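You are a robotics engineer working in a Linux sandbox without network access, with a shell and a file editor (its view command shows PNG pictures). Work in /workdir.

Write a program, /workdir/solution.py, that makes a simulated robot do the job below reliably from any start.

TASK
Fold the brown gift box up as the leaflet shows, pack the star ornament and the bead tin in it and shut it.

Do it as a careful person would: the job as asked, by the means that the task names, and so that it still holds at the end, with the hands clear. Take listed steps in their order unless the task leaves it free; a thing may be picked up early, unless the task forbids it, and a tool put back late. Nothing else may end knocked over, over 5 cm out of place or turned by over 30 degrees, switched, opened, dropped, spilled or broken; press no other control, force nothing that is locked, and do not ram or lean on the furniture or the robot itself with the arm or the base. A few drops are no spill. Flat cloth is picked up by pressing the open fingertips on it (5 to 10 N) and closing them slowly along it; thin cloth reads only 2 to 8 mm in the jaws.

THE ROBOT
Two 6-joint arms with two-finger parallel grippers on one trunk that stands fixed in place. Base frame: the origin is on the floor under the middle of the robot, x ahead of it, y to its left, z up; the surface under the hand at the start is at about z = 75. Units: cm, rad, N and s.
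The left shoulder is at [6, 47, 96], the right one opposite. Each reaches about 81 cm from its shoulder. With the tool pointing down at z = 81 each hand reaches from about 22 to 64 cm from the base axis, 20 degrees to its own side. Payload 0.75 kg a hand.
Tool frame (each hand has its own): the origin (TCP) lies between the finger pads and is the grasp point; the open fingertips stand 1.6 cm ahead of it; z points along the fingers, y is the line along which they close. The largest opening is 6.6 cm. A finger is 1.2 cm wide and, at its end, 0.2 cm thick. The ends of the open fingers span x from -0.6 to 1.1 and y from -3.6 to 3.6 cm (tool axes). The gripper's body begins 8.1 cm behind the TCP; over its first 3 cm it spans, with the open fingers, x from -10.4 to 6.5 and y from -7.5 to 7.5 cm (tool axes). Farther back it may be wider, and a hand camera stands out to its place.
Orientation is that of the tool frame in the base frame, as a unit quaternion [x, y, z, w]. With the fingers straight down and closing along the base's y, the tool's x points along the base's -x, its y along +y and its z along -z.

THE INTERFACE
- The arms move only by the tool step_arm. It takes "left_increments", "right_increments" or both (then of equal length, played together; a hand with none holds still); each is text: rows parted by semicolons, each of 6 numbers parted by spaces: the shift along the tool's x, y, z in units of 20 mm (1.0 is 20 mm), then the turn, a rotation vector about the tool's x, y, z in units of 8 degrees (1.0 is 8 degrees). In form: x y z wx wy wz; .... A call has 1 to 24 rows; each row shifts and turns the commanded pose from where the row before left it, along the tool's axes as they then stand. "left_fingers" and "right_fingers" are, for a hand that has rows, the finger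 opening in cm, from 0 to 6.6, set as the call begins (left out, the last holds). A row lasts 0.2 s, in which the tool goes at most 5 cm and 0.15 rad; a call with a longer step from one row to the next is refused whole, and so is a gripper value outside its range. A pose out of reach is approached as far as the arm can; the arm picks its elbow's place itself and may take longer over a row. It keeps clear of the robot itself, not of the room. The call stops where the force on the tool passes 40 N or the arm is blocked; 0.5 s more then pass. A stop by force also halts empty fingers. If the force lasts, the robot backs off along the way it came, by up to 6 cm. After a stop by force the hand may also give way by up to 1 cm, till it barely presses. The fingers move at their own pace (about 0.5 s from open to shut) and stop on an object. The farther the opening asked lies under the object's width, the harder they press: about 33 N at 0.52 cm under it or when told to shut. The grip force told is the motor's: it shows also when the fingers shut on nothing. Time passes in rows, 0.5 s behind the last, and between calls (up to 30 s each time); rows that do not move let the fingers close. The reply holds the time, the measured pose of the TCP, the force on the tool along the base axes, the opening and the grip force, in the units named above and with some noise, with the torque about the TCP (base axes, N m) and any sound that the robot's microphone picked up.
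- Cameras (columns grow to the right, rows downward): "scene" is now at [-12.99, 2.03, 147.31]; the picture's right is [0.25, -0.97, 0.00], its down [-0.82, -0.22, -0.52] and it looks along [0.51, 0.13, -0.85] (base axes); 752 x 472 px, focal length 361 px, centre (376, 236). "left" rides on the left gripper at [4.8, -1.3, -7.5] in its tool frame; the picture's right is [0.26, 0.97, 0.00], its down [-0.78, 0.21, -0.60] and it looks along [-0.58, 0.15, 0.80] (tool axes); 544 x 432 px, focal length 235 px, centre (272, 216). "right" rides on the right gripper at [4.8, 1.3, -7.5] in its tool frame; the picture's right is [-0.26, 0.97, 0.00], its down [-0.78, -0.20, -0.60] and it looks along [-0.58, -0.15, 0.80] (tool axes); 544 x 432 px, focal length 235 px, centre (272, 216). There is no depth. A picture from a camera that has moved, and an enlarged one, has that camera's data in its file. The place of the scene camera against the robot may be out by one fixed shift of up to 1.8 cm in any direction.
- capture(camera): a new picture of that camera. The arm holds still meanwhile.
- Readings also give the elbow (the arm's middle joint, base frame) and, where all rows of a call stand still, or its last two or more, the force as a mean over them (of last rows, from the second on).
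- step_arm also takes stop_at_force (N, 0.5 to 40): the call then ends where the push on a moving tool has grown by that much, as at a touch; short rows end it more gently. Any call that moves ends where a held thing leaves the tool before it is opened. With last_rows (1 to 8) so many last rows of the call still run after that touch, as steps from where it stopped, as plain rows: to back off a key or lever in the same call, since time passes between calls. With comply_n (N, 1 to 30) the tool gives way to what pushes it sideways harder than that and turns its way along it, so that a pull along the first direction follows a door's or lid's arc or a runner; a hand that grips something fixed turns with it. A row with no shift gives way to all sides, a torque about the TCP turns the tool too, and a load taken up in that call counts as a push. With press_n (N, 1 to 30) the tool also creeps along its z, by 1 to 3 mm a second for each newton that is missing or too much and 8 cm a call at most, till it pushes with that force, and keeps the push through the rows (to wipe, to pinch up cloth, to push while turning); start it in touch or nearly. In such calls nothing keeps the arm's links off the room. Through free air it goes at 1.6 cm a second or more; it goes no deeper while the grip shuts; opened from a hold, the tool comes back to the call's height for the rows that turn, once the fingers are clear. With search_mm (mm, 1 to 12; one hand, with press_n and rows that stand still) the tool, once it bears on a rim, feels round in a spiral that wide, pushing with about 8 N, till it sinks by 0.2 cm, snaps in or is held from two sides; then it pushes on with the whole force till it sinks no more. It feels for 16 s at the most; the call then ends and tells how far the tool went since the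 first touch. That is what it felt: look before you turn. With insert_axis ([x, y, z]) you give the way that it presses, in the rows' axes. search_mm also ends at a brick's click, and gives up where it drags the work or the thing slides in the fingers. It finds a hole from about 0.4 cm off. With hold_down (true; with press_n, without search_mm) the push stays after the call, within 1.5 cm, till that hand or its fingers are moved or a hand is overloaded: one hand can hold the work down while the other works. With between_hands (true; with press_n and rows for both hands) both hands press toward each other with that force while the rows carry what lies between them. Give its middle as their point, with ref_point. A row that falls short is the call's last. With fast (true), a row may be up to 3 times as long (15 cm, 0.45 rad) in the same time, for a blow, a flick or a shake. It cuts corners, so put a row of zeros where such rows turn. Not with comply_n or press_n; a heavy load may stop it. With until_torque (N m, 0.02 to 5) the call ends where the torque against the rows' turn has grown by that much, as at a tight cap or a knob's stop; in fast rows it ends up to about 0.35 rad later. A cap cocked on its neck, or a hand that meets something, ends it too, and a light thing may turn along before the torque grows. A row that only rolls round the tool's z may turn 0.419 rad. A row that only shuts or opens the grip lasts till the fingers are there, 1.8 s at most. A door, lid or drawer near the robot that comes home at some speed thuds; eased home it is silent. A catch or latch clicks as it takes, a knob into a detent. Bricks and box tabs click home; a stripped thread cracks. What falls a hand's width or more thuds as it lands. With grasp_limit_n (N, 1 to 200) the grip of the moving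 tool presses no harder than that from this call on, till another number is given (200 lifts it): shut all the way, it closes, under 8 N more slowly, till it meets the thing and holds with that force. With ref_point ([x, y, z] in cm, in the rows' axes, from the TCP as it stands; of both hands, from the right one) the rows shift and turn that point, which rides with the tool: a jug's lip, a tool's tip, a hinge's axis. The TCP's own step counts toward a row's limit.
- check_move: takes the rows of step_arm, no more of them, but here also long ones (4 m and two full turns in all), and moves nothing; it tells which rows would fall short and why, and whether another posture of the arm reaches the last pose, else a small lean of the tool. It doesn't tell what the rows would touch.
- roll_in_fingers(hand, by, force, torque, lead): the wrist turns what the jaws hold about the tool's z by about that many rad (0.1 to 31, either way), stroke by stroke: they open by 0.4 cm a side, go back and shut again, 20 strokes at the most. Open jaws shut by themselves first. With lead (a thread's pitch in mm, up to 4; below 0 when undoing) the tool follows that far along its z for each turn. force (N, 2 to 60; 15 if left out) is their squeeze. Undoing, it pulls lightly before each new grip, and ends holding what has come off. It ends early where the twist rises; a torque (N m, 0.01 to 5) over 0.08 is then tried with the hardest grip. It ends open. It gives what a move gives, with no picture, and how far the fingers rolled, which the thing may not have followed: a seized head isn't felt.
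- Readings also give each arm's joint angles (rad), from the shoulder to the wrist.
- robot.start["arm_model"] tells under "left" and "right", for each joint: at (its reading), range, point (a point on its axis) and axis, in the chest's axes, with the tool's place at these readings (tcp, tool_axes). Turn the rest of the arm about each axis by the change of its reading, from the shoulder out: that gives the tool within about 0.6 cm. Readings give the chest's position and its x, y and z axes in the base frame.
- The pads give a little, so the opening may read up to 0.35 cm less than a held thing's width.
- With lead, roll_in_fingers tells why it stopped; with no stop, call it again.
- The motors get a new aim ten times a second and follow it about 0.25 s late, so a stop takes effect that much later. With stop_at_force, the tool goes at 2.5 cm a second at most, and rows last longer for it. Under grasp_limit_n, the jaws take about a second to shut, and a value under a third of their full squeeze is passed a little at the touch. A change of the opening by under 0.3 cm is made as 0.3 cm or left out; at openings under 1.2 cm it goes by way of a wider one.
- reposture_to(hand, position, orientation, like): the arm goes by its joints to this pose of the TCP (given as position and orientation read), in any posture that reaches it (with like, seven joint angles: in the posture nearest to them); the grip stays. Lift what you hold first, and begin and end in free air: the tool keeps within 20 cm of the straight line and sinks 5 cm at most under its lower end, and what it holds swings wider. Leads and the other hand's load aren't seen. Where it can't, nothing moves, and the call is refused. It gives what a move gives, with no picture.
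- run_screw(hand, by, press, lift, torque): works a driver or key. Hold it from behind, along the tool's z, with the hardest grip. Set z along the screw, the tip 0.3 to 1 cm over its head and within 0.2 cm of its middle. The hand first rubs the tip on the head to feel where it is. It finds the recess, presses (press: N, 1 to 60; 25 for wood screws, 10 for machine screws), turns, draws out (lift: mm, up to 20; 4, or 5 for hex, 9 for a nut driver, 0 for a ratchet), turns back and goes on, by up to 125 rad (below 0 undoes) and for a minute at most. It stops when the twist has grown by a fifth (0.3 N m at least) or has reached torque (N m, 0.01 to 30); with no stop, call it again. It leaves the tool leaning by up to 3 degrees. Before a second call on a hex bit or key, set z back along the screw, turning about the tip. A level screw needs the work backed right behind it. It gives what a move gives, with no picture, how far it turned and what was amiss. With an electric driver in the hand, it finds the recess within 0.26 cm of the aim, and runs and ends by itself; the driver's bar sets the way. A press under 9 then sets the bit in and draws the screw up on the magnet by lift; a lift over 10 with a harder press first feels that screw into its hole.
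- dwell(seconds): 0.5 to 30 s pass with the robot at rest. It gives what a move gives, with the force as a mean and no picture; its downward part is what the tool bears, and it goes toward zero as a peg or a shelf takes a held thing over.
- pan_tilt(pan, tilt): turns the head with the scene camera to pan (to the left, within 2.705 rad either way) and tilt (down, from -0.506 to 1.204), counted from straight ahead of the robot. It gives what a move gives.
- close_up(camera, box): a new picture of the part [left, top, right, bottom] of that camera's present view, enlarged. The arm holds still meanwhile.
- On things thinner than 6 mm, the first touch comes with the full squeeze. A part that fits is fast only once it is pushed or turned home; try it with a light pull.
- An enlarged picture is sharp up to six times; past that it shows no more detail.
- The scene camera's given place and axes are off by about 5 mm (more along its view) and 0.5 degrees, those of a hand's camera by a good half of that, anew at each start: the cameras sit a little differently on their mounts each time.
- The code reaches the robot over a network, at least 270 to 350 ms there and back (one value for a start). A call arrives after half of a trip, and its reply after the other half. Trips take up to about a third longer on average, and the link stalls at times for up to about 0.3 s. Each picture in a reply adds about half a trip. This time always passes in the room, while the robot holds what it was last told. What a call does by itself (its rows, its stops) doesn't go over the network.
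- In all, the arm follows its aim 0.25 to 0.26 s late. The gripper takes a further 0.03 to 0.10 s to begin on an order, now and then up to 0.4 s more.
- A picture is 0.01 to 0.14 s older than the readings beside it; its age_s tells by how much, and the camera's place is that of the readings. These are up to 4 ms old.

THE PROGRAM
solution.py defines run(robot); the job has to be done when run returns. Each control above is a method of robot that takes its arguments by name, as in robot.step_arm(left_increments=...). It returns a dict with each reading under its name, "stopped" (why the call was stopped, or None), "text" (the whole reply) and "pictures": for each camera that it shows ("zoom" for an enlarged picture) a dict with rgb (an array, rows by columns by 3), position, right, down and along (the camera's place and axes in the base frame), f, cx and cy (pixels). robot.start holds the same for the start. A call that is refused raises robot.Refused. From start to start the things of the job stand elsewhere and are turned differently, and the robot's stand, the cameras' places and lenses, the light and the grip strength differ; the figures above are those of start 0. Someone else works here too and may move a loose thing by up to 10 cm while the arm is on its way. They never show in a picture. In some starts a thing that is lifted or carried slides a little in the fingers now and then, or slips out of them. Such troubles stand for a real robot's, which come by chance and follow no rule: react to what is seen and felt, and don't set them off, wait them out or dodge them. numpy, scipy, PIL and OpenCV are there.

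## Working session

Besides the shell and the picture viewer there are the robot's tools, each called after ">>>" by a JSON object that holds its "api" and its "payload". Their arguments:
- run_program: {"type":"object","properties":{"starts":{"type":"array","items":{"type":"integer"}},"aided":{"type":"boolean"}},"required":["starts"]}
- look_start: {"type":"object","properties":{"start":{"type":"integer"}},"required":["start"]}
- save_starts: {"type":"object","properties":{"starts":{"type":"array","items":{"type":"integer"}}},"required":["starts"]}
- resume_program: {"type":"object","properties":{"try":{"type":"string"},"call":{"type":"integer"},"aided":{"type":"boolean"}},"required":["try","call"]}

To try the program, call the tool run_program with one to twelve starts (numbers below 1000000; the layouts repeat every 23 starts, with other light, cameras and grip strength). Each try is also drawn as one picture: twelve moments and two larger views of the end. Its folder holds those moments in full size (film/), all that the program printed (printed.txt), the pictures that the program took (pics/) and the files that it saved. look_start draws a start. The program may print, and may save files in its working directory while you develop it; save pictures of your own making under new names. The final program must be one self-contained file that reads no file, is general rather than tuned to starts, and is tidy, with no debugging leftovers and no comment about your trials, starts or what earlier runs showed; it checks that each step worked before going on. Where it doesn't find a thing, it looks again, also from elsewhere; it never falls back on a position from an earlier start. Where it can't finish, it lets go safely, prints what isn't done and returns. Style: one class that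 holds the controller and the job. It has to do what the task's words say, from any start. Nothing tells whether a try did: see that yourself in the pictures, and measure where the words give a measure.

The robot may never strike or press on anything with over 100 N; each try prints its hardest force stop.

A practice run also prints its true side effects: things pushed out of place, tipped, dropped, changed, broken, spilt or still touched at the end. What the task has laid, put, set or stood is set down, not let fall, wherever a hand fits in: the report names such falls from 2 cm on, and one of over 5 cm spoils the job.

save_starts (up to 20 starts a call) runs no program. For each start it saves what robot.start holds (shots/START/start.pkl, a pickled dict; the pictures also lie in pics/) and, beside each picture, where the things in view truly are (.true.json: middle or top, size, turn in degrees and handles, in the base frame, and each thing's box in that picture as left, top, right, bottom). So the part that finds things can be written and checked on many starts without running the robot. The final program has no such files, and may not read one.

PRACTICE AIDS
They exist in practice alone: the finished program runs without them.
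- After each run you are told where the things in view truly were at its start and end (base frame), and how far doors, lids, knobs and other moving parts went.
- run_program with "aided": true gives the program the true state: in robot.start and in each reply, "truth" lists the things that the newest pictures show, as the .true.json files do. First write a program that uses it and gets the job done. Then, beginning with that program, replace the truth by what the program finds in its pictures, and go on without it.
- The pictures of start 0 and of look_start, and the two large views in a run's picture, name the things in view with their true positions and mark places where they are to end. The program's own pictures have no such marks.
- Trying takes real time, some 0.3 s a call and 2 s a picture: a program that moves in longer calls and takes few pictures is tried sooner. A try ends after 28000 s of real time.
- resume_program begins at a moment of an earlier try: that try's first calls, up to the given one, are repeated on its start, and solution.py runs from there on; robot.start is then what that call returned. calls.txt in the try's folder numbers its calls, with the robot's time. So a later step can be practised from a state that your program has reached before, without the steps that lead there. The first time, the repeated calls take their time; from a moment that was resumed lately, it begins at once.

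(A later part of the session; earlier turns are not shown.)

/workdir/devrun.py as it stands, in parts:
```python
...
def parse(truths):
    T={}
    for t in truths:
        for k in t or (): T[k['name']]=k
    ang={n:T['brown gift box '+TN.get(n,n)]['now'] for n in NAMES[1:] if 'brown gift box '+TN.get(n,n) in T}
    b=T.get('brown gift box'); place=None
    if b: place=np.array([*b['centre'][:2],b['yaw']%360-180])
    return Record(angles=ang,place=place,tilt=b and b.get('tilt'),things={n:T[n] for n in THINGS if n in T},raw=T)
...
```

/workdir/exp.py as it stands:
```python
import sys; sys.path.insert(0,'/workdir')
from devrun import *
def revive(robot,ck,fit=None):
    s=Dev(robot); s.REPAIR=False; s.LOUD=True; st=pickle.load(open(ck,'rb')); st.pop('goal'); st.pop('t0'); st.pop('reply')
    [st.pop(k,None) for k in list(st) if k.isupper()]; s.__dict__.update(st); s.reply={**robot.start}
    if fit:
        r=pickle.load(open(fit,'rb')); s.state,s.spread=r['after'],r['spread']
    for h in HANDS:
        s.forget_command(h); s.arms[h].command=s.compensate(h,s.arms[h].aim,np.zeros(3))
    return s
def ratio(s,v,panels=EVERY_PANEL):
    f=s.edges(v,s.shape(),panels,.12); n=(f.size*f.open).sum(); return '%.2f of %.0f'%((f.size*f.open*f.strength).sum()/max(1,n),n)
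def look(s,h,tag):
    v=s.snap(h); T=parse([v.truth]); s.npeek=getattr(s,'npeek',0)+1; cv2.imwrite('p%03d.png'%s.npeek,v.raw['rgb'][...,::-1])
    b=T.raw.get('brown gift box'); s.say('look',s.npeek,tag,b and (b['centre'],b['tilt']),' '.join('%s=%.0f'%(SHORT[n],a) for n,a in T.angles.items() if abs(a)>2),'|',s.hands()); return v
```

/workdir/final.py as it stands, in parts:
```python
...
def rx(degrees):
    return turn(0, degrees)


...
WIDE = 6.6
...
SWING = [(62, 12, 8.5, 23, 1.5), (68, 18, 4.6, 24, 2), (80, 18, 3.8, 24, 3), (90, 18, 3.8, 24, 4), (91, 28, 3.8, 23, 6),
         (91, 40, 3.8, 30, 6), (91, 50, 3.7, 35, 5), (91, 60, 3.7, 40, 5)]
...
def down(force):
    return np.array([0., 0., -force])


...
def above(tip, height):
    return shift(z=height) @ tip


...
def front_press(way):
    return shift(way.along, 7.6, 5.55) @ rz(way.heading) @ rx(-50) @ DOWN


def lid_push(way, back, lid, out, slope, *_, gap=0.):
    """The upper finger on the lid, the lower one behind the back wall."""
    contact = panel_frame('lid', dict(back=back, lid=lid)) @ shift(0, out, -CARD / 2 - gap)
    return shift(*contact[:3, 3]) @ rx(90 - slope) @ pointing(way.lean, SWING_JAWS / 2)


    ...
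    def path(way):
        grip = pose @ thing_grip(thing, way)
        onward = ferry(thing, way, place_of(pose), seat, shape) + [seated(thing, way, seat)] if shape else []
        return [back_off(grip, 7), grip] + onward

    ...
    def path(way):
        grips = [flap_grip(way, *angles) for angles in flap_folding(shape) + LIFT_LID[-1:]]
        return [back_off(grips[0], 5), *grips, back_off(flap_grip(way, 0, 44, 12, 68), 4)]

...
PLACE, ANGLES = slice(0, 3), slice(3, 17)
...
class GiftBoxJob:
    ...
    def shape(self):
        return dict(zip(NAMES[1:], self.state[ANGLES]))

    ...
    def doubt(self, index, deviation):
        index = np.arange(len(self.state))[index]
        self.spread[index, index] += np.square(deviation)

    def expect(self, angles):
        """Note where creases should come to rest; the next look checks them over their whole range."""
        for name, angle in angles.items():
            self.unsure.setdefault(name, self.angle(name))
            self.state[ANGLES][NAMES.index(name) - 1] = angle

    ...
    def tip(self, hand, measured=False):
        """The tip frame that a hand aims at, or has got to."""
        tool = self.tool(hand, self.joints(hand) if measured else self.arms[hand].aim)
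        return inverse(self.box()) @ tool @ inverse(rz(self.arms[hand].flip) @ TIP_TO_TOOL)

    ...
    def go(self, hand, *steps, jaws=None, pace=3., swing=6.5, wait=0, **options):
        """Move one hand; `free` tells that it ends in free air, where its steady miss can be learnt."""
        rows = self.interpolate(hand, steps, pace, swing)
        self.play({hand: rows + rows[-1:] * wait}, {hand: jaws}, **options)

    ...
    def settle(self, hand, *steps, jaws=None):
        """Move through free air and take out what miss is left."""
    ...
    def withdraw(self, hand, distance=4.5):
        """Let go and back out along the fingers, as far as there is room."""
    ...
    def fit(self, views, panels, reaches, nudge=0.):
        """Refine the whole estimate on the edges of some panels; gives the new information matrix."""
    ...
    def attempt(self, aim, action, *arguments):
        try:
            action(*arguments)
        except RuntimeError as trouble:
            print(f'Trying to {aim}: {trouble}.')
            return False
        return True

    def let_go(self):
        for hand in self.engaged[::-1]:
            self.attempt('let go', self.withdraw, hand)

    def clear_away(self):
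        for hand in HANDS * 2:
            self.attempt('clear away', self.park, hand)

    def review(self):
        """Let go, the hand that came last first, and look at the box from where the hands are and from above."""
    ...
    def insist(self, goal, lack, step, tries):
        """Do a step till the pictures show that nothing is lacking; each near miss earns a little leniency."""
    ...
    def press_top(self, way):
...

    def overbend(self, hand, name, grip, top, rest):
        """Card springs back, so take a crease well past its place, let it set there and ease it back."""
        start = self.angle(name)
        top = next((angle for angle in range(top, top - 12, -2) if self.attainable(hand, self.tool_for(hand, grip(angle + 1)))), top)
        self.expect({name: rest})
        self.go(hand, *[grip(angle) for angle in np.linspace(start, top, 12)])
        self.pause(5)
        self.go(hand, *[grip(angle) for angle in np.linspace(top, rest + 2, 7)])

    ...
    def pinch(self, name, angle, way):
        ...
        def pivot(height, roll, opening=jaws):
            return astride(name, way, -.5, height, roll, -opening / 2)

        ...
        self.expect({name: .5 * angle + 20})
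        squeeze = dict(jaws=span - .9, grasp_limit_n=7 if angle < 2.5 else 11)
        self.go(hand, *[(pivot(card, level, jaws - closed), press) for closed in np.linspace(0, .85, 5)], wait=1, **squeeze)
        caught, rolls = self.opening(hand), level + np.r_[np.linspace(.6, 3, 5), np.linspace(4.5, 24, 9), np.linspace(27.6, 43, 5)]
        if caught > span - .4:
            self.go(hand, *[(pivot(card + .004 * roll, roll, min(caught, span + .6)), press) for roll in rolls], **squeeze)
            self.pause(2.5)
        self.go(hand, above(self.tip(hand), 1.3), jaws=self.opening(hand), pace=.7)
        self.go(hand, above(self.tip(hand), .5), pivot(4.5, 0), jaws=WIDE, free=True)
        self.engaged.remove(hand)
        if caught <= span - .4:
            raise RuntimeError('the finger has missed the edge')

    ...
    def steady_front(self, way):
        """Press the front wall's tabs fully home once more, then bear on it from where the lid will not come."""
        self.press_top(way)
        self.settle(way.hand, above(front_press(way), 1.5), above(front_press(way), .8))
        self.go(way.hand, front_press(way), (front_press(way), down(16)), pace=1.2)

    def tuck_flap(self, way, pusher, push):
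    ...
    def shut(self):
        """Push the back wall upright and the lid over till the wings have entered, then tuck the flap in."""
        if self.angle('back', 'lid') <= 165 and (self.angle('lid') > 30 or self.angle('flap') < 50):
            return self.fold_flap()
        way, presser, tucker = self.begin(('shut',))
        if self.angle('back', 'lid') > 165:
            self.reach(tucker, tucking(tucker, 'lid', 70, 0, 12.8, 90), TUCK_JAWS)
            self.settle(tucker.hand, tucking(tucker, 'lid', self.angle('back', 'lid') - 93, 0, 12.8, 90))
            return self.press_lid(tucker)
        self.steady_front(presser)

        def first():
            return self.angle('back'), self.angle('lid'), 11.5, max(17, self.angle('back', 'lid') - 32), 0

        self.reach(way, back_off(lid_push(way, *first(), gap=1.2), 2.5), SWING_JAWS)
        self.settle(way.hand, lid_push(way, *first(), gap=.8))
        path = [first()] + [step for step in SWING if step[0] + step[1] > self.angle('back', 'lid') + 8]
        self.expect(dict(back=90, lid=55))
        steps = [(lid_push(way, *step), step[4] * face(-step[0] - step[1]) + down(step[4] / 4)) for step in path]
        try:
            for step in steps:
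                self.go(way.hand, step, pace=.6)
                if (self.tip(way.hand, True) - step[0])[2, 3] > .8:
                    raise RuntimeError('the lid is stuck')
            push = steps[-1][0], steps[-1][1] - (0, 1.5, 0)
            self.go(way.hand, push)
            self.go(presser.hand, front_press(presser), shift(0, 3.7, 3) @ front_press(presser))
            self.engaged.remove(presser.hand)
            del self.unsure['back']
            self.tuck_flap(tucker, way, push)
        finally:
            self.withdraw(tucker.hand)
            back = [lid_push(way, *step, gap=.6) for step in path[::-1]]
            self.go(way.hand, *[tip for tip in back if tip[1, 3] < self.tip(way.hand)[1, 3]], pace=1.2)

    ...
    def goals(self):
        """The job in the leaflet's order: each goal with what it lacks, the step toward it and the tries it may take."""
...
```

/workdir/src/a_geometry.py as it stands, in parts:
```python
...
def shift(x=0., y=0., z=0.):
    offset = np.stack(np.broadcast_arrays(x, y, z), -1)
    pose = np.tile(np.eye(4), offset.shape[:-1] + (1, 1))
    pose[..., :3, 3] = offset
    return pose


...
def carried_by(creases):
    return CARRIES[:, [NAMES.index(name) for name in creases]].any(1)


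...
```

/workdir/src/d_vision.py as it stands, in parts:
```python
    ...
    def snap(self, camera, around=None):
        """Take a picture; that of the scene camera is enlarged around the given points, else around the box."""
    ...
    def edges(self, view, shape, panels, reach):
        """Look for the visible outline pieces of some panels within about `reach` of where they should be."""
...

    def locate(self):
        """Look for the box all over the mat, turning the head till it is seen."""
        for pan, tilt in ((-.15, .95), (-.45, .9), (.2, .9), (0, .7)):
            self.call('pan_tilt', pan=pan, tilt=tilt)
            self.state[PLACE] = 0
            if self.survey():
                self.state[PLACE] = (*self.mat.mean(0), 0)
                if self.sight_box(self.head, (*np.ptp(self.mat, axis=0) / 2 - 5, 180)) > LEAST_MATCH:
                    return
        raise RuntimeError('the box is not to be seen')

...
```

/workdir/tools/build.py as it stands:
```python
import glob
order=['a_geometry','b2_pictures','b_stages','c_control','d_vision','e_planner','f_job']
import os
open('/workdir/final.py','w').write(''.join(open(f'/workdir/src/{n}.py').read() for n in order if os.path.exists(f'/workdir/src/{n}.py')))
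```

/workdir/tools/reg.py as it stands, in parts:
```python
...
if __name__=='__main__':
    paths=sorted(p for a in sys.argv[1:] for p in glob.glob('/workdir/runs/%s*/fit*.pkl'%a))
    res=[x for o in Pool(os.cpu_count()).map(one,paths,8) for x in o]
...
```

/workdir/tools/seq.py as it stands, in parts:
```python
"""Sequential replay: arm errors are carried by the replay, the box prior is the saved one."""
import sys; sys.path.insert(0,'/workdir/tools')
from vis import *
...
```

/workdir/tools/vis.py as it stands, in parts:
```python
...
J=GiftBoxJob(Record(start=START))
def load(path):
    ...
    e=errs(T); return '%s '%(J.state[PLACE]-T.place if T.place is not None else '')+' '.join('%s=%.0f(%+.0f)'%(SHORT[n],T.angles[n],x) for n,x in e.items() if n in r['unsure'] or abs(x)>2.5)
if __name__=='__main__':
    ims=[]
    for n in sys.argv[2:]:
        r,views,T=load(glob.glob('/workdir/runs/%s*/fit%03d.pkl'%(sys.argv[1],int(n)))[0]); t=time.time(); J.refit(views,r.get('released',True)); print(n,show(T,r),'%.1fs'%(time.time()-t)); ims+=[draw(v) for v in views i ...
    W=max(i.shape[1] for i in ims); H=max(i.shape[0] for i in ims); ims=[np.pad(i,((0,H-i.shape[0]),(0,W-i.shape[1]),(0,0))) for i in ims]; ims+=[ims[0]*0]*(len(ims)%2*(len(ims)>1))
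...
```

>>> {"api": "resume_program", "payload": {"try": "083_start111", "call": 42, "aided": true}}

```text
start 111: the program ran to its end; ended at 196 s after 33 calls; force stops 0; side effects: none; picture: runs/086_start111/film.png
truly, at the start (base frame, cm): brown gift box middle [45.6, 3.5, 75.1], turned -168.0 degrees; star ornament middle [39.9, 29.6, 76.4], turned -85.0 degrees; brown gift box inside top [45.6, 3.3, 75.3], turned -168.0 degrees; bead tin middle [49.1, 28.8, 76.4], turned -95.0 degrees; brown gift box right side middle [35.6, 1.3, 75.1], turned to -0.0 degrees (shut 90.0, open 0.0); brown gift box right back ear middle [37.9, -9.1, 75.1], turned to 0.0 degrees (shut 90.0, open 0.0); brown gift box right front ear middle [33.3, 11.8, 75.1], turned to -0.0 degrees (shut 90.0, open 0.0); brown gift box back wall middle [47.9, -7.0, 75.1], turned to -0.0 degrees (shut 90.0, open 0.0); brown gift box front wall middle [43.3, 14.0, 75.1], turned to -0.0 degrees (shut 90.0, open 0.0); ornament board middle [44.6, 29.2, 75.3], turned -95.0 degrees; brown gift box inner wall middle [42.1, 19.6, 75.1], turned to 0.0 degrees (shut 90.0, open 0.0); brown gift box right lid wing middle [41.2, -19.2, 75.1], turned to 0.0 degrees (shut 90.0, open 0.0); brown gift box wall top middle [42.7, 16.8, 75.1], turned to -0.0 degrees (shut 90.0, open 0.0); folded yellow t-shirt middle [40.0, 46.5, 78.1], turned -89.0 degrees; brown gift box left side middle [55.6, 5.7, 75.1], turned to -0.0 degrees (shut 90.0, open 0.0); brown gift box lid middle [50.1, -17.0, 75.1], turned to 0.0 degrees (shut 90.0, open 0.0)
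truly, at the end (base frame, cm): brown gift box middle [47.3, 5.1, 75.1], turned -165.0 degrees; star ornament middle [39.9, 29.7, 76.4], turned -84.0 degrees; brown gift box inside top [47.4, 4.9, 75.3], turned -165.0 degrees; bead tin middle [49.1, 29.1, 76.4], turned -94.0 degrees; brown gift box right front ear middle [34.9, 12.8, 76.2], turned to 0.5 degrees (shut 90.0, open 0.0); brown gift box right side middle [37.7, 2.5, 76.2], turned to 23.2 degrees (shut 90.0, open 0.0); brown gift box front wall middle [44.5, 15.4, 75.2], turned to 1.1 degrees (shut 90.0, open 0.0); brown gift box wall top middle [43.7, 18.2, 75.3], turned to 1.4 degrees (shut 90.0, open 0.0); brown gift box inner wall middle [43.0, 21.0, 75.4], turned to 1.2 degrees (shut 90.0, open 0.0); brown gift box right back ear middle [40.5, -7.8, 76.2], turned to 1.3 degrees (shut 90.0, open 0.0); brown gift box back wall middle [50.1, -5.3, 75.2], turned to 0.0 degrees (shut 90.0, open 0.0); brown gift box left front ear middle [54.3, 18.1, 75.2], turned to -0.0 degrees (shut 90.0, open 0.0); brown gift box left side middle [57.2, 7.8, 75.2], turned to 0.0 degrees (shut 90.0, open 0.0); ornament board middle [44.6, 29.5, 75.3], turned -94.0 degrees; brown gift box left back ear middle [60.0, -2.5, 75.2], turned to 1.3 degrees (shut 90.0, open 0.0); brown gift box right lid wing middle [44.1, -17.8, 75.2], turned to 0.6 degrees (shut 90.0, open 0.0)
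truly, parts that move: brown gift box right side turns from 90 (shut) to 0 (open) degrees: -0 at the start, -0 to 23.8 on the way, 23.2 at the end; brown gift box right back ear turns from 90 (shut) to 0 (open) degrees: 0 at the start, 0 to 1.3 on the way, 1.3 at the end; brown gift box right front ear turns from 90 (shut) to 0 (open) degrees: -0 at the start, -0 to 1.3 on the way, 0.5 at the end; brown gift box back wall turns from 90 (shut) to 0 (open) degrees: -0 at the start, -2.8 to 2.8 on the way, 0 at the end; brown gift box front wall turns from 90 (shut) to 0 (open) degrees: -0 at the start, -0.2 to 2.4 on the way, 1.1 at the end; brown gift box inner wall turns from 90 (shut) to 0 (open) degrees: 0 at the start, 0 to 1.2 on the way, 1.2 at the end; brown gift box right lid wing turns from 90 (shut) to 0 (open) degrees: 0 at the start, 0 to 0.6 on the way, 0.6 at the end; brown gift box wall top turns from 90 (shut) to 0 (open) degrees: -0 at the start, -0 to 1.4 on the way, 1.4 at the end
[33 131s] look 1 pressed ([46.2, 4.2, 75.2], 0) Rs=23 | l op 6.59/0 r2.5 tip [-10.06   6.46   0.35] miss [0.4 0.5 0. ] F [ 1 -3  6]
[35 133s] look 2 up ([45.9, 4.5, 75.2], 0) Rs=23 | l op 6.59/0 r-0.4 tip [-10.25   6.37   4.77] miss [0.2 0.4 0.2] F [ 3 -3 -2]
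[42 148s] look 3 trial 0 ([46.3, 4.7, 75.2], 0) Rs=23 | l op 6.59/0 r-0.4 tip [-10.24   6.19   4.98] miss [0.2 0.2 0.4] F [ 2 -5 -2]
[49 164s] look 4 trial 1 ([46.6, 4.8, 75.2], 0) Rs=23 | l op 6.59/0 r-0.3 tip [-10.47   6.06   4.98] miss [-0.   0.1  0.4] F [ 2 -4 -1]
[56 179s] look 5 trial 2 ([47.1, 5.2, 75.2], 0) Rs=23 | l op 6.59/0 r-0.4 tip [-10.41   6.1    4.92] miss [0.  0.1 0.4] F [ 1 -3 -2]
[63 195s] look 6 trial 3 ([47.3, 5.1, 75.1], 0) Rs=23 | l op 6.55/0 r-0.6 tip [-10.41   6.15   5.01] miss [0.  0.2 0.4] F [ 2 -3 -2]
```

```bash
cd /workdir; ls runs/083_start131/ck7* runs/083_start131/ck8* 2>/dev/null; sed -n 798,806p runs/083_start131/calls.txt | cut -c1-150; cat > solution.py <<'E'
import sys; sys.path.insert(0,'/workdir')
from exp import *
def run(robot):
    s=revive(robot,'/workdir/runs/083_start131/ck771.pkl','/workdir/runs/083_start131/fit087.pkl')
    h='left'; s.arms[h].flip=0; s.arms['right'].flip=0; s.engaged=[h]; way=Record(hand=h,along=0,lean=0,heading=0,spin=-60,flip=0)
    s.unsure={}; s.expect(dict(back=90,lid=60))
    def stuck(tag):
        v=look(s,h,tag); print(ratio(s,v)); b=parse([v.truth]).raw.get('brown gift box'); return b is None or b['tilt']>3
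    stuck('start'); v=s.snap('scene'); print(ratio(s,v)); cv2.imwrite('scene.png',v.raw['rgb'][...,::-1])
    spot=front_press(way); away=shift(0,3.7,3)@spot
    for turn in (0,15,-15):
        p=spot@rx(turn)
        s.go(h,above(p,.8),pace=1); s.go(h,p,(p,down(12)),pace=.5,wait=2); look(s,h,'pressed %d'%turn)
        s.go(h,p,above(p,1.5),pace=1)
        if not stuck('up'): break
E
```

```text
runs/083_start131/ck709.pkl
runs/083_start131/ck739.pkl
runs/083_start131/ck771.pkl
runs/083_start131/ck86.pkl
798 1790.4 s step_arm
799 1791.4 s step_arm
800 1792.5 s step_arm
801 1794.3 s step_arm
802 1797.6 s step_arm
803 1798.0 s capture
804 1798.5 s close_up
805 1805.0 s step_arm
806 1806.5 s step_arm
```

>>> {"api": "resume_program", "payload": {"try": "083_start131", "call": 801, "aided": true}}

```text
start 131: the program ran to its end; ended at 1815 s after 17 calls; force stops 0; side effects: gift box lid is still touched; picture: runs/087_start131/film.png
truly, at the start (base frame, cm): brown gift box middle [50.5, -13.9, 75.1], turned -178.0 degrees; star ornament middle [44.9, 14.8, 76.4], turned -86.0 degrees; brown gift box inside top [50.5, -14.1, 75.3], turned -178.0 degrees; bead tin middle [54.1, 13.9, 76.4], turned -96.0 degrees; brown gift box right side middle [40.3, -14.3, 75.1], turned to -0.0 degrees (shut 90.0, open 0.0); brown gift box right front ear middle [39.9, -3.6, 75.1], turned to -0.0 degrees (shut 90.0, open 0.0); brown gift box right back ear middle [40.8, -25.0, 75.1], turned to 0.0 degrees (shut 90.0, open 0.0); brown gift box front wall middle [50.1, -3.2, 75.1], turned to -0.0 degrees (shut 90.0, open 0.0); brown gift box wall top middle [50.0, -0.3, 75.1], turned to -0.0 degrees (shut 90.0, open 0.0); brown gift box inner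 wall middle [49.9, 2.6, 75.1], turned to 0.0 degrees (shut 90.0, open 0.0); brown gift box back wall middle [51.0, -24.6, 75.1], turned to -0.0 degrees (shut 90.0, open 0.0); brown gift box right lid wing middle [42.2, -35.5, 75.1], turned to 0.0 degrees (shut 90.0, open 0.0)
truly, at the end (base frame, cm): brown gift box middle [43.2, -1.1, 75.1], turned -178.0 degrees; star ornament middle [39.4, -1.4, 76.1], turned -46.0 degrees; brown gift box inside top [43.3, -1.3, 75.3], turned -178.0 degrees; bead tin middle [46.3, -1.2, 76.1], turned -124.0 degrees; brown gift box wall top middle [43.0, 6.7, 80.3], turned to 84.3 degrees (shut 90.0, open 0.0); brown gift box back wall middle [43.5, -9.3, 77.7], turned to 88.1 degrees (shut 90.0, open 0.0); brown gift box right back ear middle [38.7, -9.1, 77.7], turned to 89.5 degrees (shut 90.0, open 0.0); brown gift box inner wall middle [43.0, 6.4, 77.8], turned to 94.9 degrees (shut 90.0, open 0.0); brown gift box front wall middle [43.0, 7.1, 77.7], turned to 89.5 degrees (shut 90.0, open 0.0); brown gift box left back ear middle [48.3, -8.8, 77.7], turned to 89.5 degrees (shut 90.0, open 0.0); brown gift box lid flap middle [43.1, 3.2, 90.3], turned to 69.1 degrees (shut 90.0, open 0.0); brown gift box right front ear middle [38.3, 6.6, 77.7], turned to 89.6 degrees (shut 90.0, open 0.0); brown gift box lid middle [43.3, -4.0, 85.7], turned to 46.5 degrees (shut 90.0, open 0.0); brown gift box right lid wing middle [36.1, -2.6, 84.5], turned to 91.7 degrees (shut 90.0, open 0.0); brown gift box left lid wing middle [50.6, -2.2, 84.5], turned to 88.1 degrees (shut 90.0, open 0.0); brown gift box right side middle [35.6, -1.3, 77.7], turned to 90.0 degrees (shut 90.0, open 0.0)
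truly, parts that move: brown gift box right side turns from 90 (shut) to 0 (open) degrees: -0 at the start, -0 to 138.5 on the way, 90 at the end; brown gift box right front ear turns from 90 (shut) to 0 (open) degrees: -0 at the start, -5.4 to 148.1 on the way, 89.6 at the end; brown gift box right back ear turns from 90 (shut) to 0 (open) degrees: 0 at the start, -5.6 to 147.7 on the way, 89.5 at the end; brown gift box front wall turns from 90 (shut) to 0 (open) degrees: -0 at the start, -1.7 to 90.6 on the way, 89.5 at the end; brown gift box wall top turns from 90 (shut) to 0 (open) degrees: -0 at the start, -0.1 to 93.8 on the way, 84.3 at the end; brown gift box inner wall turns from 90 (shut) to 0 (open) degrees: 0 at the start, -1 to 129 on the way, 94.9 at the end; brown gift box back wall turns from 90 (shut) to 0 (open) degrees: -0 at the start, -2.7 to 90.5 on the way, 88.1 at the end; brown gift box right lid wing turns from 90 (shut) to 0 (open) degrees: 0 at the start, 0 to 154.3 on the way, 91.7 at the end
[772 1794s] look 1 start ([43.0, 2.7, 77.0], 13) front=90 top=90 inner=89 back=74 lid=36 Rf=90 Rb=89 Rw=92 Ls=89 Lf=90 Lb=88 Lw=88 | l op 0.00/19 r-50.1 tip [ 0.24 11.42  8.71] miss [0. 0. 0.] F [ 3 -1 -4]
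0.09 of 55
0.04 of 149
[776 1800s] look 2 pressed 0 ([43.3, -1.4, 75.1], 0) front=90 top=90 inner=89 back=90 lid=45 flap=69 Rf=90 Rb=90 Rw=92 Lf=90 Lb=90 | l op 0.00/19 r-49.7 tip [0.5  8.58 5.34] miss [ 0.5  1.  -0.2] F [ 4  1 10]
[778 1802s] look 3 up ([43.3, -1.0, 76.0], 6) front=90 top=90 inner=89 back=90 lid=53 flap=69 Rf=90 Rb=90 Rw=92 Lf=90 Lb=90 Lw=88 | l op 0.00/20 r-49.9 tip [0.41 8.39 6.91] miss [ 0.4  0.8 -0.1] F [ 1  1 -3]
0.15 of 24
[781 1806s] look 4 pressed 15 ([43.3, -1.4, 75.1], 0) front=90 top=86 inner=93 back=90 lid=47 flap=69 Rf=90 Rb=90 Rw=92 Lf=90 Lb=90 | l op 0.00/19 r-64.6 tip [0.52 8.49 5.4 ] miss [ 0.5  0.9 -0.2] F [ 1  1 10]
[783 1808s] look 5 up ([43.3, -1.1, 76.0], 6) front=90 top=85 inner=95 back=90 lid=54 flap=69 Rf=90 Rb=90 Rw=92 Lf=90 Lb=90 Lw=88 | l op 0.00/19 r-65.0 tip [0.51 8.38 7.04] miss [ 0.5  0.8 -0. ] F [ 3 -1 -5]
0.34 of 41
[786 1813s] look 6 pressed -15 ([43.2, -1.1, 75.1], 0) front=90 top=84 inner=95 back=88 lid=47 flap=69 Rs=90 Rf=90 Rb=90 Rw=92 Lf=90 Lb=90 | l op 0.00/18 r-34.2 tip [-0.72  8.02  4.95] miss [-0.7  0.4 -0.6] F [ 1 -1  6]
[788 1815s] look 7 up ([43.2, -1.1, 75.1], 0) front=90 top=84 inner=95 back=88 lid=46 flap=69 Rf=90 Rb=90 Rw=92 Lf=90 Lb=90 Lw=88 | l op 0.00/17 r-35.0 tip [-0.35  7.6   7.23] miss [-0.4 -0.   0.2] F [ 0  0 -2]
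0.27 of 21
```

```bash
cd /workdir; sed -n 1,40p tools/vis.py; cat > tools/dangle.py <<'E'
import sys; sys.path.insert(0,'/workdir/tools')
from vis import *
from multiprocessing import Pool
def one(path):
    cv2.setNumThreads(1)
    r=pickle.load(open(path,'rb'))
    if not r['released'] or not (r['step'].startswith('pinch') or r['step']=='shut'): return []
    out=[]
    for k,c in enumerate(v['camera'] for v in r['views']):
        if c=='scene': continue
        r,views,T=load(path); v=views[k]; panels=~carried_by(J.unsure)
        if r['step']=='shut' and not r['engaged']: continue
        def ratio():
            f=J.edges(v,J.shape(),panels,.12); n=(f.size*f.open).sum(); return (f.size*f.open*f.strength).sum()/max(1,n),n
        a=ratio(); J.doubt(PLACE,(1,1,3)); J.fit([v],panels,(1.2,.8,.5,.3,.2,.14)); b=ratio()
        out.append((b[0],a[0],b[1],path[14:],r['step']))
    return out
if __name__=='__main__':
    paths=sorted(p for a in sys.argv[1:] for p in glob.glob('/workdir/runs/%s*/fit*.pkl'%a))
    res=sorted(x for o in Pool(os.cpu_count()).map(one,paths,8) for x in o); print(len(res))
    for kind in ('pinch','shut'):
        some=[x for x in res if x[4].startswith(kind)]; print(kind,len(some),np.percentile([x[0] for x in some],(5,25,50,75))*100)
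        for x in some[:12]: print('%.2f (%.2f before) of %.0f'%x[:3],*x[3:])
E
python tools/dangle.py 079 082 083
```

```text
"""Offline replay of saved fits. usage: vis.py run fitno... (draws overlay) | import"""
import sys,glob; sys.path.insert(0,'/workdir')
from devrun import *
START=pickle.load(open('/workdir/shots/0/start.pkl','rb'))
J=GiftBoxJob(Record(start=START))
def load(path):
    r=pickle.load(open(path,'rb')); J.state=r['state'].copy(); J.spread=r['spread'].copy(); J.mat=r['mat']; J.clutter=r['clutter']
    J.unsure=dict(r['unsure']) if isinstance(r['unsure'],dict) else None
    if J.unsure is None:
        n=int(path[-7:-4]); prev=path[:-7]+'%03d.pkl'%(n-1)
        old=pickle.load(open(prev,'rb'))['after'] if os.path.exists(prev) else r['state']
        J.unsure={k:old[3+NAMES.index(k)-1] for k in r['unsure']}
    for h in HANDS: J.arms[h].mount=r['mount'][h]
    views=[]
    for v in r['views']:
        p=dict(v['pic']); p['rgb']=cv2.imdecode(p['rgb'],1); w=develop(v['camera'],p); w.joints=v['joints']; w.rgb=p['rgb']; views.append(w)
    T=parse([v['truth'] for v in sorted(r['views'],key=lambda v:v['camera'])]); return r,views,T
def draw(view,reach=.14,shape=None):
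    k=float(os.environ.get('K',1)); im=cv2.resize(view.rgb[...,::-1],None,fx=k,fy=k,interpolation=cv2.INTER_CUBIC)
    f=J.edges(view,shape or J.shape(),np.ones(len(NAMES),bool),reach)
    a=(J.pixels(view,f.points)+.5)*k-.5; b=(J.pixels(view,f.points+f.across*f.offset[:,None])+.5)*k-.5
    for p,q,s in zip(a,b,f.strength):
        cv2.circle(im,tuple(np.rint(p*8).astype(int)),12,(255,0,0) if s>.2 else (0,0,255),-1,cv2.LINE_AA,3)
        if s>.2: cv2.circle(im,tuple(np.rint(q*8).astype(int)),8,(0,255,255),-1,cv2.LINE_AA,3)
    return im
def errs(T,names=None):
    e={n:J.angle(n)-x for n,x in T.angles.items()}
    if 'top' in e and 'inner' in e: e['inner']+=e.pop('top')
    return e
def show(T,r):
    e=errs(T); return '%s '%(J.state[PLACE]-T.place if T.place is not None else '')+' '.join('%s=%.0f(%+.0f)'%(SHORT[n],T.angles[n],x) for n,x in e.items() if n in r['unsure'] or abs(x)>2.5)
if __name__=='__main__':
    ims=[]
    for n in sys.argv[2:]:
        r,views,T=load(glob.glob('/workdir/runs/%s*/fit%03d.pkl'%(sys.argv[1],int(n)))[0]); t=time.time(); J.refit(views,r.get('released',True)); print(n,show(T,r),'%.1fs'%(time.time()-t)); ims+=[draw(v) for v in views if v.camera[0] in os.environ.get('C','slr')]
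    W=max(i.shape[1] for i in ims); H=max(i.shape[0] for i in ims); ims=[np.pad(i,((0,H-i.shape[0]),(0,W-i.shape[1]),(0,0))) for i in ims]; ims+=[ims[0]*0]*(len(ims)%2*(len(ims)>1))
    cv2.imwrite('/workdir/m.png',np.vstack([np.hstack(ims[k:k+2]) for k in range(0,len(ims),2)]))
349
pinch 318 [65.4 78.9 87.9 93.7]
0.45 (0.33 before) of 47 083_start100/fit023.pkl pinch left side
0.47 (0.44 before) of 35 079_start82/fit007.pkl pinch right side
0.47 (0.31 before) of 49 083_start100/fit021.pkl pinch left side
0.50 (0.41 before) of 45 083_start100/fit025.pkl pinch left side
0.52 (0.40 before) of 36 079_start82/fit005.pkl pinch right side
0.55 (0.45 before) of 37 083_start100/fit027.pkl pinch left side
0.56 (0.66 before) of 73 083_start129/fit031.pkl pinch inner
0.57 (0.50 before) of 12 083_start109/fit031.pkl pinch inner
0.58 (0.32 before) of 49 082_start113/fit005.pkl pinch right side
0.62 (0.50 before) of 35 082_start94/fit009.pkl pinch right side
0.62 (0.50 before) of 36 079_start70/fit007.pkl pinch right side
0.63 (0.31 before) of 35 079_start79/fit007.pkl pinch right side
shut 31 [29.4 61.7 68.5 72.5]
0.08 (0.06 before) of 48 083_start131/fit088.pkl shut
0.22 (0.03 before) of 58 079_start85/fit082.pkl shut
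0.37 (0.16 before) of 56 079_start85/fit091.pkl shut
0.52 (0.38 before) of 16 083_start130/fit076.pkl shut
0.58 (0.51 before) of 31 079_start79/fit071.pkl shut
0.61 (0.52 before) of 40 079_start70/fit081.pkl shut
0.62 (0.45 before) of 26 083_start116/fit086.pkl shut
0.62 (0.52 before) of 37 083_start115/fit073.pkl shut
0.62 (0.48 before) of 30 083_start100/fit089.pkl shut
0.62 (0.57 before) of 38 083_start101/fit069.pkl shut
0.64 (0.43 before) of 45 082_start104/fit084.pkl shut
0.65 (0.45 before) of 43 083_start110/fit079.pkl shut
```

```bash
cd /workdir; cp -r src old/src_083; python - <<'E'
import sys; sys.path.insert(0,'/workdir/tools'); from ed import *
sub(D,'''    def locate(self):''','''    def dangling(self, hand):
        """Whether a hand's camera fails to show the box lying about where it lay."""
        view, panels, kept = self.snap(hand), ~carried_by(self.unsure), (self.state.copy(), self.spread.copy())
        self.doubt(PLACE, (1, 1, 3))
        self.fit([view], panels, (1.2, .8, .5, .3, .2, .14))
        agreement = self.agreement(view, self.shape(), panels)
        self.state, self.spread = kept
        return agreement < 0

    def locate(self):''')
sub(F,'''    def overbend(self,''','''    def lift_off(self, hand, path, upright, jaws=None):
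        """A slanting fingertip may stick in the card and lift the box with it; pressed down more upright, it comes free."""
        self.go(hand, *path, jaws=jaws, free=True)
        self.engaged.remove(hand)
        if self.dangling(hand):
            for force in (12, 16, 20):
                self.go(hand, above(upright, 1), upright, (upright, down(force)), pace=.6, wait=2)
                self.go(hand, upright, above(upright, 1.5), path[-1], pace=1)
                if not self.dangling(hand):
                    break
            raise RuntimeError('the box has come away with the finger')

    def overbend(self,''')
sub(F,'''        self.go(hand, above(self.tip(hand), .5), pivot(4.5, 0), jaws=WIDE, free=True)
        self.engaged.remove(hand)
''','''        self.lift_off(hand, (above(self.tip(hand), .5), pivot(4.5, 0)), pivot(card, 3, WIDE), WIDE)
''')
sub(F,'''            self.go(presser.hand, front_press(presser), shift(0, 3.7, 3) @ front_press(presser))
            self.engaged.remove(presser.hand)
''','''            self.lift_off(presser.hand, (spot, shift(0, 3.7, 3) @ spot), spot @ rx(-18))
''')
sub(F,'''        self.steady_front(presser)
''','''        spot = self.steady_front(presser)
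''')
sub(F,'''        self.press_top(way)
        self.settle(way.hand, above(front_press(way), 1.5), above(front_press(way), .8))
        self.go(way.hand, front_press(way), (front_press(way), down(16)), pace=1.2)
''','''        spot = front_press(way)
        self.press_top(way)
        self.settle(way.hand, above(spot, 1.5), above(spot, .8))
        self.go(way.hand, spot, (spot, down(16)), pace=1.2)
        return spot
''')
E
python tools/build.py; cat > solution.py <<'E'
import sys; sys.path.insert(0,'/workdir')
from exp import *
def run(robot):
    s=revive(robot,'/workdir/runs/083_start131/ck771.pkl','/workdir/runs/083_start131/fit087.pkl')
    h='left'; s.arms[h].flip=0; s.arms['right'].flip=0; s.engaged=['right',h]; way=Record(hand=h,along=0,lean=0,heading=0,spin=-60,flip=0)
    s.unsure={}; s.expect(dict(back=90,lid=55)); spot=front_press(way)
    old=s.dangling
    def d(hand):
        r=old(hand); look(s,hand,'dangling %s'%r); return r
    s.dangling=d
    s.attempt('x',s.lift_off,h,(shift(0,3.7,3)@spot,),spot@rx(-18))
    push=Record(hand='right',lean=0,flip=0)
    s.withdraw(h); s.go('right',*[lid_push(push,*k,gap=.6) for k in SWING[::-1]+[(40,13,11.5,21,0)]][2:],pace=1.2)
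    s.LOUD=False; s.review(); print(s.insist(*s.goals()[-1])); s.let_go(); s.clear_away()
E
```

```text
(no output)
```

>>> {"api": "resume_program", "payload": {"try": "083_start131", "call": 801, "aided": true}}

```text
start 131: the program crashed; ended at 1823 s after 15 calls; force stops 0; side effects: none; picture: runs/088_start131/film.png
truly, at the start (base frame, cm): brown gift box middle [50.5, -13.9, 75.1], turned -178.0 degrees; star ornament middle [44.9, 14.8, 76.4], turned -86.0 degrees; brown gift box inside top [50.5, -14.1, 75.3], turned -178.0 degrees; bead tin middle [54.1, 13.9, 76.4], turned -96.0 degrees; brown gift box right side middle [40.3, -14.3, 75.1], turned to -0.0 degrees (shut 90.0, open 0.0); brown gift box right front ear middle [39.9, -3.6, 75.1], turned to -0.0 degrees (shut 90.0, open 0.0); brown gift box right back ear middle [40.8, -25.0, 75.1], turned to 0.0 degrees (shut 90.0, open 0.0); brown gift box front wall middle [50.1, -3.2, 75.1], turned to -0.0 degrees (shut 90.0, open 0.0); brown gift box wall top middle [50.0, -0.3, 75.1], turned to -0.0 degrees (shut 90.0, open 0.0); brown gift box inner wall middle [49.9, 2.6, 75.1], turned to 0.0 degrees (shut 90.0, open 0.0); brown gift box back wall middle [51.0, -24.6, 75.1], turned to -0.0 degrees (shut 90.0, open 0.0); brown gift box right lid wing middle [42.2, -35.5, 75.1], turned to 0.0 degrees (shut 90.0, open 0.0)
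truly, at the end (base frame, cm): brown gift box middle [43.0, 2.0, 75.1], turned 180.0 degrees; star ornament middle [39.1, 1.8, 76.1], turned -48.0 degrees; brown gift box inside top [43.0, 1.9, 75.3], turned 180.0 degrees; bead tin middle [46.1, 1.8, 76.1], turned -126.0 degrees; paint dabber middle [44.0, -49.5, 78.9], turned 90.0 degrees; folded yellow t-shirt middle [45.0, 31.5, 78.1], turned -89.0 degrees; brown gift box lid flap middle [42.9, -11.4, 95.0], turned to 69.1 degrees (shut 90.0, open 0.0); folded red t-shirt middle [46.0, 31.9, 76.0], turned -91.0 degrees; brown gift box right lid wing middle [35.8, -9.5, 87.1], turned to 91.7 degrees (shut 90.0, open 0.0); brown gift box lid middle [42.9, -11.3, 86.4], turned to 29.3 degrees (shut 90.0, open 0.0); orange beaker middle [54.0, -51.0, 77.3], turned 90.0 degrees; brown gift box wall top middle [43.0, 9.9, 80.3], turned to 90.1 degrees (shut 90.0, open 0.0); brown gift box left lid wing middle [50.2, -9.5, 87.1], turned to 88.1 degrees (shut 90.0, open 0.0)
truly, parts that move: brown gift box right side turns from 90 (shut) to 0 (open) degrees: -0 at the start, -0 to 90 on the way, 90 at the end; brown gift box right front ear turns from 90 (shut) to 0 (open) degrees: -0 at the start, -0 to -0 on the way, -0 at the end; brown gift box right back ear turns from 90 (shut) to 0 (open) degrees: 0 at the start, 0 to 89.1 on the way, 87 at the end; brown gift box front wall turns from 90 (shut) to 0 (open) degrees: -0 at the start, -0 to 89.5 on the way, 89.4 at the end; brown gift box wall top turns from 90 (shut) to 0 (open) degrees: -0 at the start, -0 to 90.2 on the way, 90.1 at the end; brown gift box inner wall turns from 90 (shut) to 0 (open) degrees: 0 at the start, 0 to 0 on the way, 0 at the end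; brown gift box back wall turns from 90 (shut) to 0 (open) degrees: -0 at the start, -0 to 81.8 on the way, 47.4 at the end; brown gift box right lid wing turns from 90 (shut) to 0 (open) degrees: 0 at the start, 0 to 91.7 on the way, 91.7 at the end
[774 1796s] look 1 dangling True ([42.7, 2.8, 76.8], 12) front=90 top=90 back=72 lid=36 flap=69 Rs=90 Rb=89 Rw=92 Ls=89 Lb=88 Lw=88 | r op 5.38/0 r49.3 tip [-0.   -6.87  4.78] miss [-0. -0. -0.] F [1 0 0]
[778 1803s] look 2 dangling False ([43.1, 0.3, 75.1], 0) front=89 top=90 back=82 lid=38 flap=69 Rs=90 Rb=89 Rw=92 Ls=89 Lb=89 Lw=88 | r op 5.40/0 r49.3 tip [ 0.02 -6.98  4.75] miss [-0.  -0.1 -0.1] F [ 0 -1  2]
Trying to x: the box has come away with the finger.
Traceback (most recent call last):
  File "solution.py", line 14, in run
    s.LOUD=False; s.review(); print(s.insist(*s.goals()[-1])); s.let_go(); s.clear_away()
                                    ~~~~~~~~^^^^^^^^^^^^^^^^
  File "/workdir/devrun.py", line 104, in insist
    return super().insist(goal,lack,logged,min(tries,getattr(s,'TRIES',99)))
           ~~~~~~~~~~~~~~^^^^^^^^^^^^^^^^^^^^^^^^^^^^^^^^^^^^^^^^^^^^^^^^^^^
  File "/workdir/final.py", line 1549, in insist
    smooth = self.attempt(goal, step)
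  File "/workdir/devrun.py", line 26, in attempt
    return super().attempt(aim,f)
           ~~~~~~~~~~~~~~~^^^^^^^
  File "/workdir/final.py", line 1514, in attempt
    action(*arguments)
    ~~~~~~^^^^^^^^^^^^
  File "/workdir/devrun.py", line 24, in f
    try: action(*a)
         ~~~~~~^^^^
  File "/workdir/devrun.py", line 103, in logged
    s.checkpoint(); s.say('GOAL',goal,'lack %.0f'%lack(),'real %.0f'%(time.time()-s.t0)); step()
    ~~~~~~~~~~~~^^
  File "/workdir/devrun.py", line 97, in checkpoint
    pickle.dump(st,open('ck%d.pkl'%s.calls,'wb'))
    ~~~~~~~~~~~^^^^^^^^^^^^^^^^^^^^^^^^^^^^^^^^^^
AttributeError: Can't get local object 'run.<locals>.d'
```

```bash
cd /workdir; sed -i "s/    push=Record(hand='right'/    del s.dangling; push=Record(hand='right'/" solution.py
```

```text
(no output)
```

>>> {"api": "resume_program", "payload": {"try": "083_start131", "call": 801, "aided": true}}

```text
start 131: the program crashed; ended at 1823 s after 15 calls; force stops 0; side effects: none; picture: runs/089_start131/film.png
truly, at the start (base frame, cm): brown gift box middle [50.5, -13.9, 75.1], turned -178.0 degrees; star ornament middle [44.9, 14.8, 76.4], turned -86.0 degrees; brown gift box inside top [50.5, -14.1, 75.3], turned -178.0 degrees; bead tin middle [54.1, 13.9, 76.4], turned -96.0 degrees; brown gift box right side middle [40.3, -14.3, 75.1], turned to -0.0 degrees (shut 90.0, open 0.0); brown gift box right front ear middle [39.9, -3.6, 75.1], turned to -0.0 degrees (shut 90.0, open 0.0); brown gift box right back ear middle [40.8, -25.0, 75.1], turned to 0.0 degrees (shut 90.0, open 0.0); brown gift box front wall middle [50.1, -3.2, 75.1], turned to -0.0 degrees (shut 90.0, open 0.0); brown gift box wall top middle [50.0, -0.3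, 75.1], turned to -0.0 degrees (shut 90.0, open 0.0); brown gift box inner wall middle [49.9, 2.6, 75.1], turned to 0.0 degrees (shut 90.0, open 0.0); brown gift box back wall middle [51.0, -24.6, 75.1], turned to -0.0 degrees (shut 90.0, open 0.0); brown gift box right lid wing middle [42.2, -35.5, 75.1], turned to 0.0 degrees (shut 90.0, open 0.0)
truly, at the end (base frame, cm): brown gift box middle [43.0, 2.0, 75.1], turned 180.0 degrees; star ornament middle [39.2, 1.8, 76.1], turned -48.0 degrees; brown gift box inside top [43.0, 1.9, 75.3], turned 180.0 degrees; bead tin middle [46.1, 1.7, 76.1], turned -126.0 degrees; paint dabber middle [44.0, -49.5, 78.9], turned 90.0 degrees; folded yellow t-shirt middle [45.0, 31.5, 78.1], turned -89.0 degrees; brown gift box lid flap middle [42.9, -11.4, 95.0], turned to 69.1 degrees (shut 90.0, open 0.0); folded red t-shirt middle [46.0, 31.9, 76.0], turned -91.0 degrees; brown gift box right lid wing middle [35.8, -9.4, 87.1], turned to 91.7 degrees (shut 90.0, open 0.0); brown gift box lid middle [42.9, -11.3, 86.4], turned to 29.3 degrees (shut 90.0, open 0.0); orange beaker middle [54.0, -51.0, 77.3], turned 90.0 degrees; brown gift box wall top middle [43.1, 9.9, 80.3], turned to 90.0 degrees (shut 90.0, open 0.0); brown gift box left lid wing middle [50.2, -9.6, 87.1], turned to 88.1 degrees (shut 90.0, open 0.0)
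truly, parts that move: brown gift box right side turns from 90 (shut) to 0 (open) degrees: -0 at the start, -0 to 90 on the way, 90 at the end; brown gift box right front ear turns from 90 (shut) to 0 (open) degrees: -0 at the start, -0 to -0 on the way, -0 at the end; brown gift box right back ear turns from 90 (shut) to 0 (open) degrees: 0 at the start, 0 to 89.1 on the way, 87 at the end; brown gift box front wall turns from 90 (shut) to 0 (open) degrees: -0 at the start, -0 to 89.5 on the way, 89.4 at the end; brown gift box wall top turns from 90 (shut) to 0 (open) degrees: -0 at the start, -0 to 90.2 on the way, 90 at the end; brown gift box inner wall turns from 90 (shut) to 0 (open) degrees: 0 at the start, 0 to 0 on the way, 0 at the end; brown gift box back wall turns from 90 (shut) to 0 (open) degrees: -0 at the start, -0 to 81.2 on the way, 47.4 at the end; brown gift box right lid wing turns from 90 (shut) to 0 (open) degrees: 0 at the start, 0 to 91.7 on the way, 91.7 at the end
[774 1796s] look 1 dangling True ([42.7, 2.8, 76.8], 12) front=90 top=90 back=72 lid=36 flap=69 Rs=90 Rb=89 Rw=92 Ls=89 Lb=88 Lw=88 | r op 5.38/0 r49.3 tip [-0.   -6.87  4.78] miss [-0. -0. -0.] F [1 0 0]
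[778 1803s] look 2 dangling False ([43.1, 0.3, 75.1], 0) front=89 top=90 back=81 lid=39 flap=69 Rs=90 Rb=89 Rw=92 Ls=89 Lb=89 Lw=88 | r op 5.40/0 r49.3 tip [ 0.   -6.97  4.75] miss [-0.  -0.1 -0.1] F [ 0 -1  2]
Trying to x: the box has come away with the finger.
Traceback (most recent call last):
  File "solution.py", line 14, in run
    s.LOUD=False; s.review(); print(s.insist(*s.goals()[-1])); s.let_go(); s.clear_away()
                                    ~~~~~~~~^^^^^^^^^^^^^^^^
  File "/workdir/devrun.py", line 104, in insist
    return super().insist(goal,lack,logged,min(tries,getattr(s,'TRIES',99)))
           ~~~~~~~~~~~~~~^^^^^^^^^^^^^^^^^^^^^^^^^^^^^^^^^^^^^^^^^^^^^^^^^^^
  File "/workdir/final.py", line 1549, in insist
    smooth = self.attempt(goal, step)
  File "/workdir/devrun.py", line 26, in attempt
    return super().attempt(aim,f)
           ~~~~~~~~~~~~~~~^^^^^^^
  File "/workdir/final.py", line 1514, in attempt
    action(*arguments)
    ~~~~~~^^^^^^^^^^^^
  File "/workdir/devrun.py", line 24, in f
    try: action(*a)
         ~~~~~~^^^^
  File "/workdir/devrun.py", line 103, in logged
    s.checkpoint(); s.say('GOAL',goal,'lack %.0f'%lack(),'real %.0f'%(time.time()-s.t0)); step()
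                                                                                          ~~~~^^
  File "/workdir/final.py", line 2011, in shut
    way, presser, tucker = self.begin(('shut',))
                           ~~~~~~~~~~^^^^^^^^^^^
  File "/workdir/devrun.py", line 81, in begin
    ways=super().begin(key,extra,**k); s.step=' '.join(key)
  File "/workdir/final.py", line 1459, in begin
    worth = (stage.table + extra + self.disfavour(key, self.places)).min((1, 2)) + stage.later
             ^^^^^^^^^^^
AttributeError: 'types.SimpleNamespace' object has no attribute 'table'
```

```bash
cd /workdir; sed -i "s/    s.LOUD=False; s.review();/    s.LOUD=False; s.review(); s.plan();/" solution.py
```

```text
(no output)
```

>>> {"api": "resume_program", "payload": {"try": "083_start131", "call": 801, "aided": true}}

```text
start 131: the program ran to its end; ended at 2261 s after 219 calls; force stops 0; side effects: none; picture: runs/090_start131/film.png
truly, at the start (base frame, cm): brown gift box middle [50.5, -13.9, 75.1], turned -178.0 degrees; star ornament middle [44.9, 14.8, 76.4], turned -86.0 degrees; brown gift box inside top [50.5, -14.1, 75.3], turned -178.0 degrees; bead tin middle [54.1, 13.9, 76.4], turned -96.0 degrees; brown gift box right side middle [40.3, -14.3, 75.1], turned to -0.0 degrees (shut 90.0, open 0.0); brown gift box right front ear middle [39.9, -3.6, 75.1], turned to -0.0 degrees (shut 90.0, open 0.0); brown gift box right back ear middle [40.8, -25.0, 75.1], turned to 0.0 degrees (shut 90.0, open 0.0); brown gift box front wall middle [50.1, -3.2, 75.1], turned to -0.0 degrees (shut 90.0, open 0.0); brown gift box wall top middle [50.0, -0.3, 75.1], turned to -0.0 degrees (shut 90.0, open 0.0); brown gift box inner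 wall middle [49.9, 2.6, 75.1], turned to 0.0 degrees (shut 90.0, open 0.0); brown gift box back wall middle [51.0, -24.6, 75.1], turned to -0.0 degrees (shut 90.0, open 0.0); brown gift box right lid wing middle [42.2, -35.5, 75.1], turned to 0.0 degrees (shut 90.0, open 0.0)
truly, at the end (base frame, cm): brown gift box middle [42.0, -2.5, 75.1], turned -166.0 degrees; brown gift box inside top [42.0, -2.6, 75.3], turned -166.0 degrees; paint dabber middle [44.0, -49.5, 78.9], turned 90.0 degrees; folded yellow t-shirt middle [45.0, 31.5, 78.1], turned -89.0 degrees; folded red t-shirt middle [46.0, 31.9, 76.0], turned -91.0 degrees; orange beaker middle [54.0, -51.0, 77.3], turned 90.0 degrees; brown gift box right back ear middle [39.3, -11.3, 77.7], turned to 89.4 degrees (shut 90.0, open 0.0)
truly, parts that move: brown gift box right side turns from 90 (shut) to 0 (open) degrees: -0 at the start, -0 to 90 on the way, 89.7 at the end; brown gift box right front ear turns from 90 (shut) to 0 (open) degrees: -0 at the start, -0 to 90 on the way, 89.6 at the end; brown gift box right back ear turns from 90 (shut) to 0 (open) degrees: 0 at the start, 0 to 90.1 on the way, 89.4 at the end; brown gift box front wall turns from 90 (shut) to 0 (open) degrees: -0 at the start, -0 to 90.5 on the way, 89.4 at the end; brown gift box wall top turns from 90 (shut) to 0 (open) degrees: -0 at the start, -0 to 91.4 on the way, 88.8 at the end; brown gift box inner wall turns from 90 (shut) to 0 (open) degrees: 0 at the start, 0 to 93.4 on the way, 90.4 at the end; brown gift box back wall turns from 90 (shut) to 0 (open) degrees: -0 at the start, -0 to 90.5 on the way, 87.5 at the end; brown gift box right lid wing turns from 90 (shut) to 0 (open) degrees: 0 at the start, 0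 to 91.7 on the way, 91.2 at the end
[774 1796s] look 1 dangling True ([42.7, 2.8, 76.8], 12) front=90 top=90 back=72 lid=36 flap=69 Rs=90 Rb=89 Rw=92 Ls=89 Lb=88 Lw=88 | r op 5.38/0 r49.3 tip [-0.   -6.87  4.78] miss [-0. -0. -0.] F [1 0 0]
[778 1803s] look 2 dangling False ([43.0, 0.3, 75.1], 0) front=89 top=90 back=81 lid=39 flap=69 Rs=90 Rb=89 Rw=92 Ls=89 Lb=89 Lw=88 | r op 5.40/0 r49.3 tip [ 0.05 -7.01  4.75] miss [ 0.  -0.2 -0.1] F [ 0 -1  2]
Trying to x: the box has come away with the finger.
Trying to shut the lid: the box has come away with the finger.
True
```

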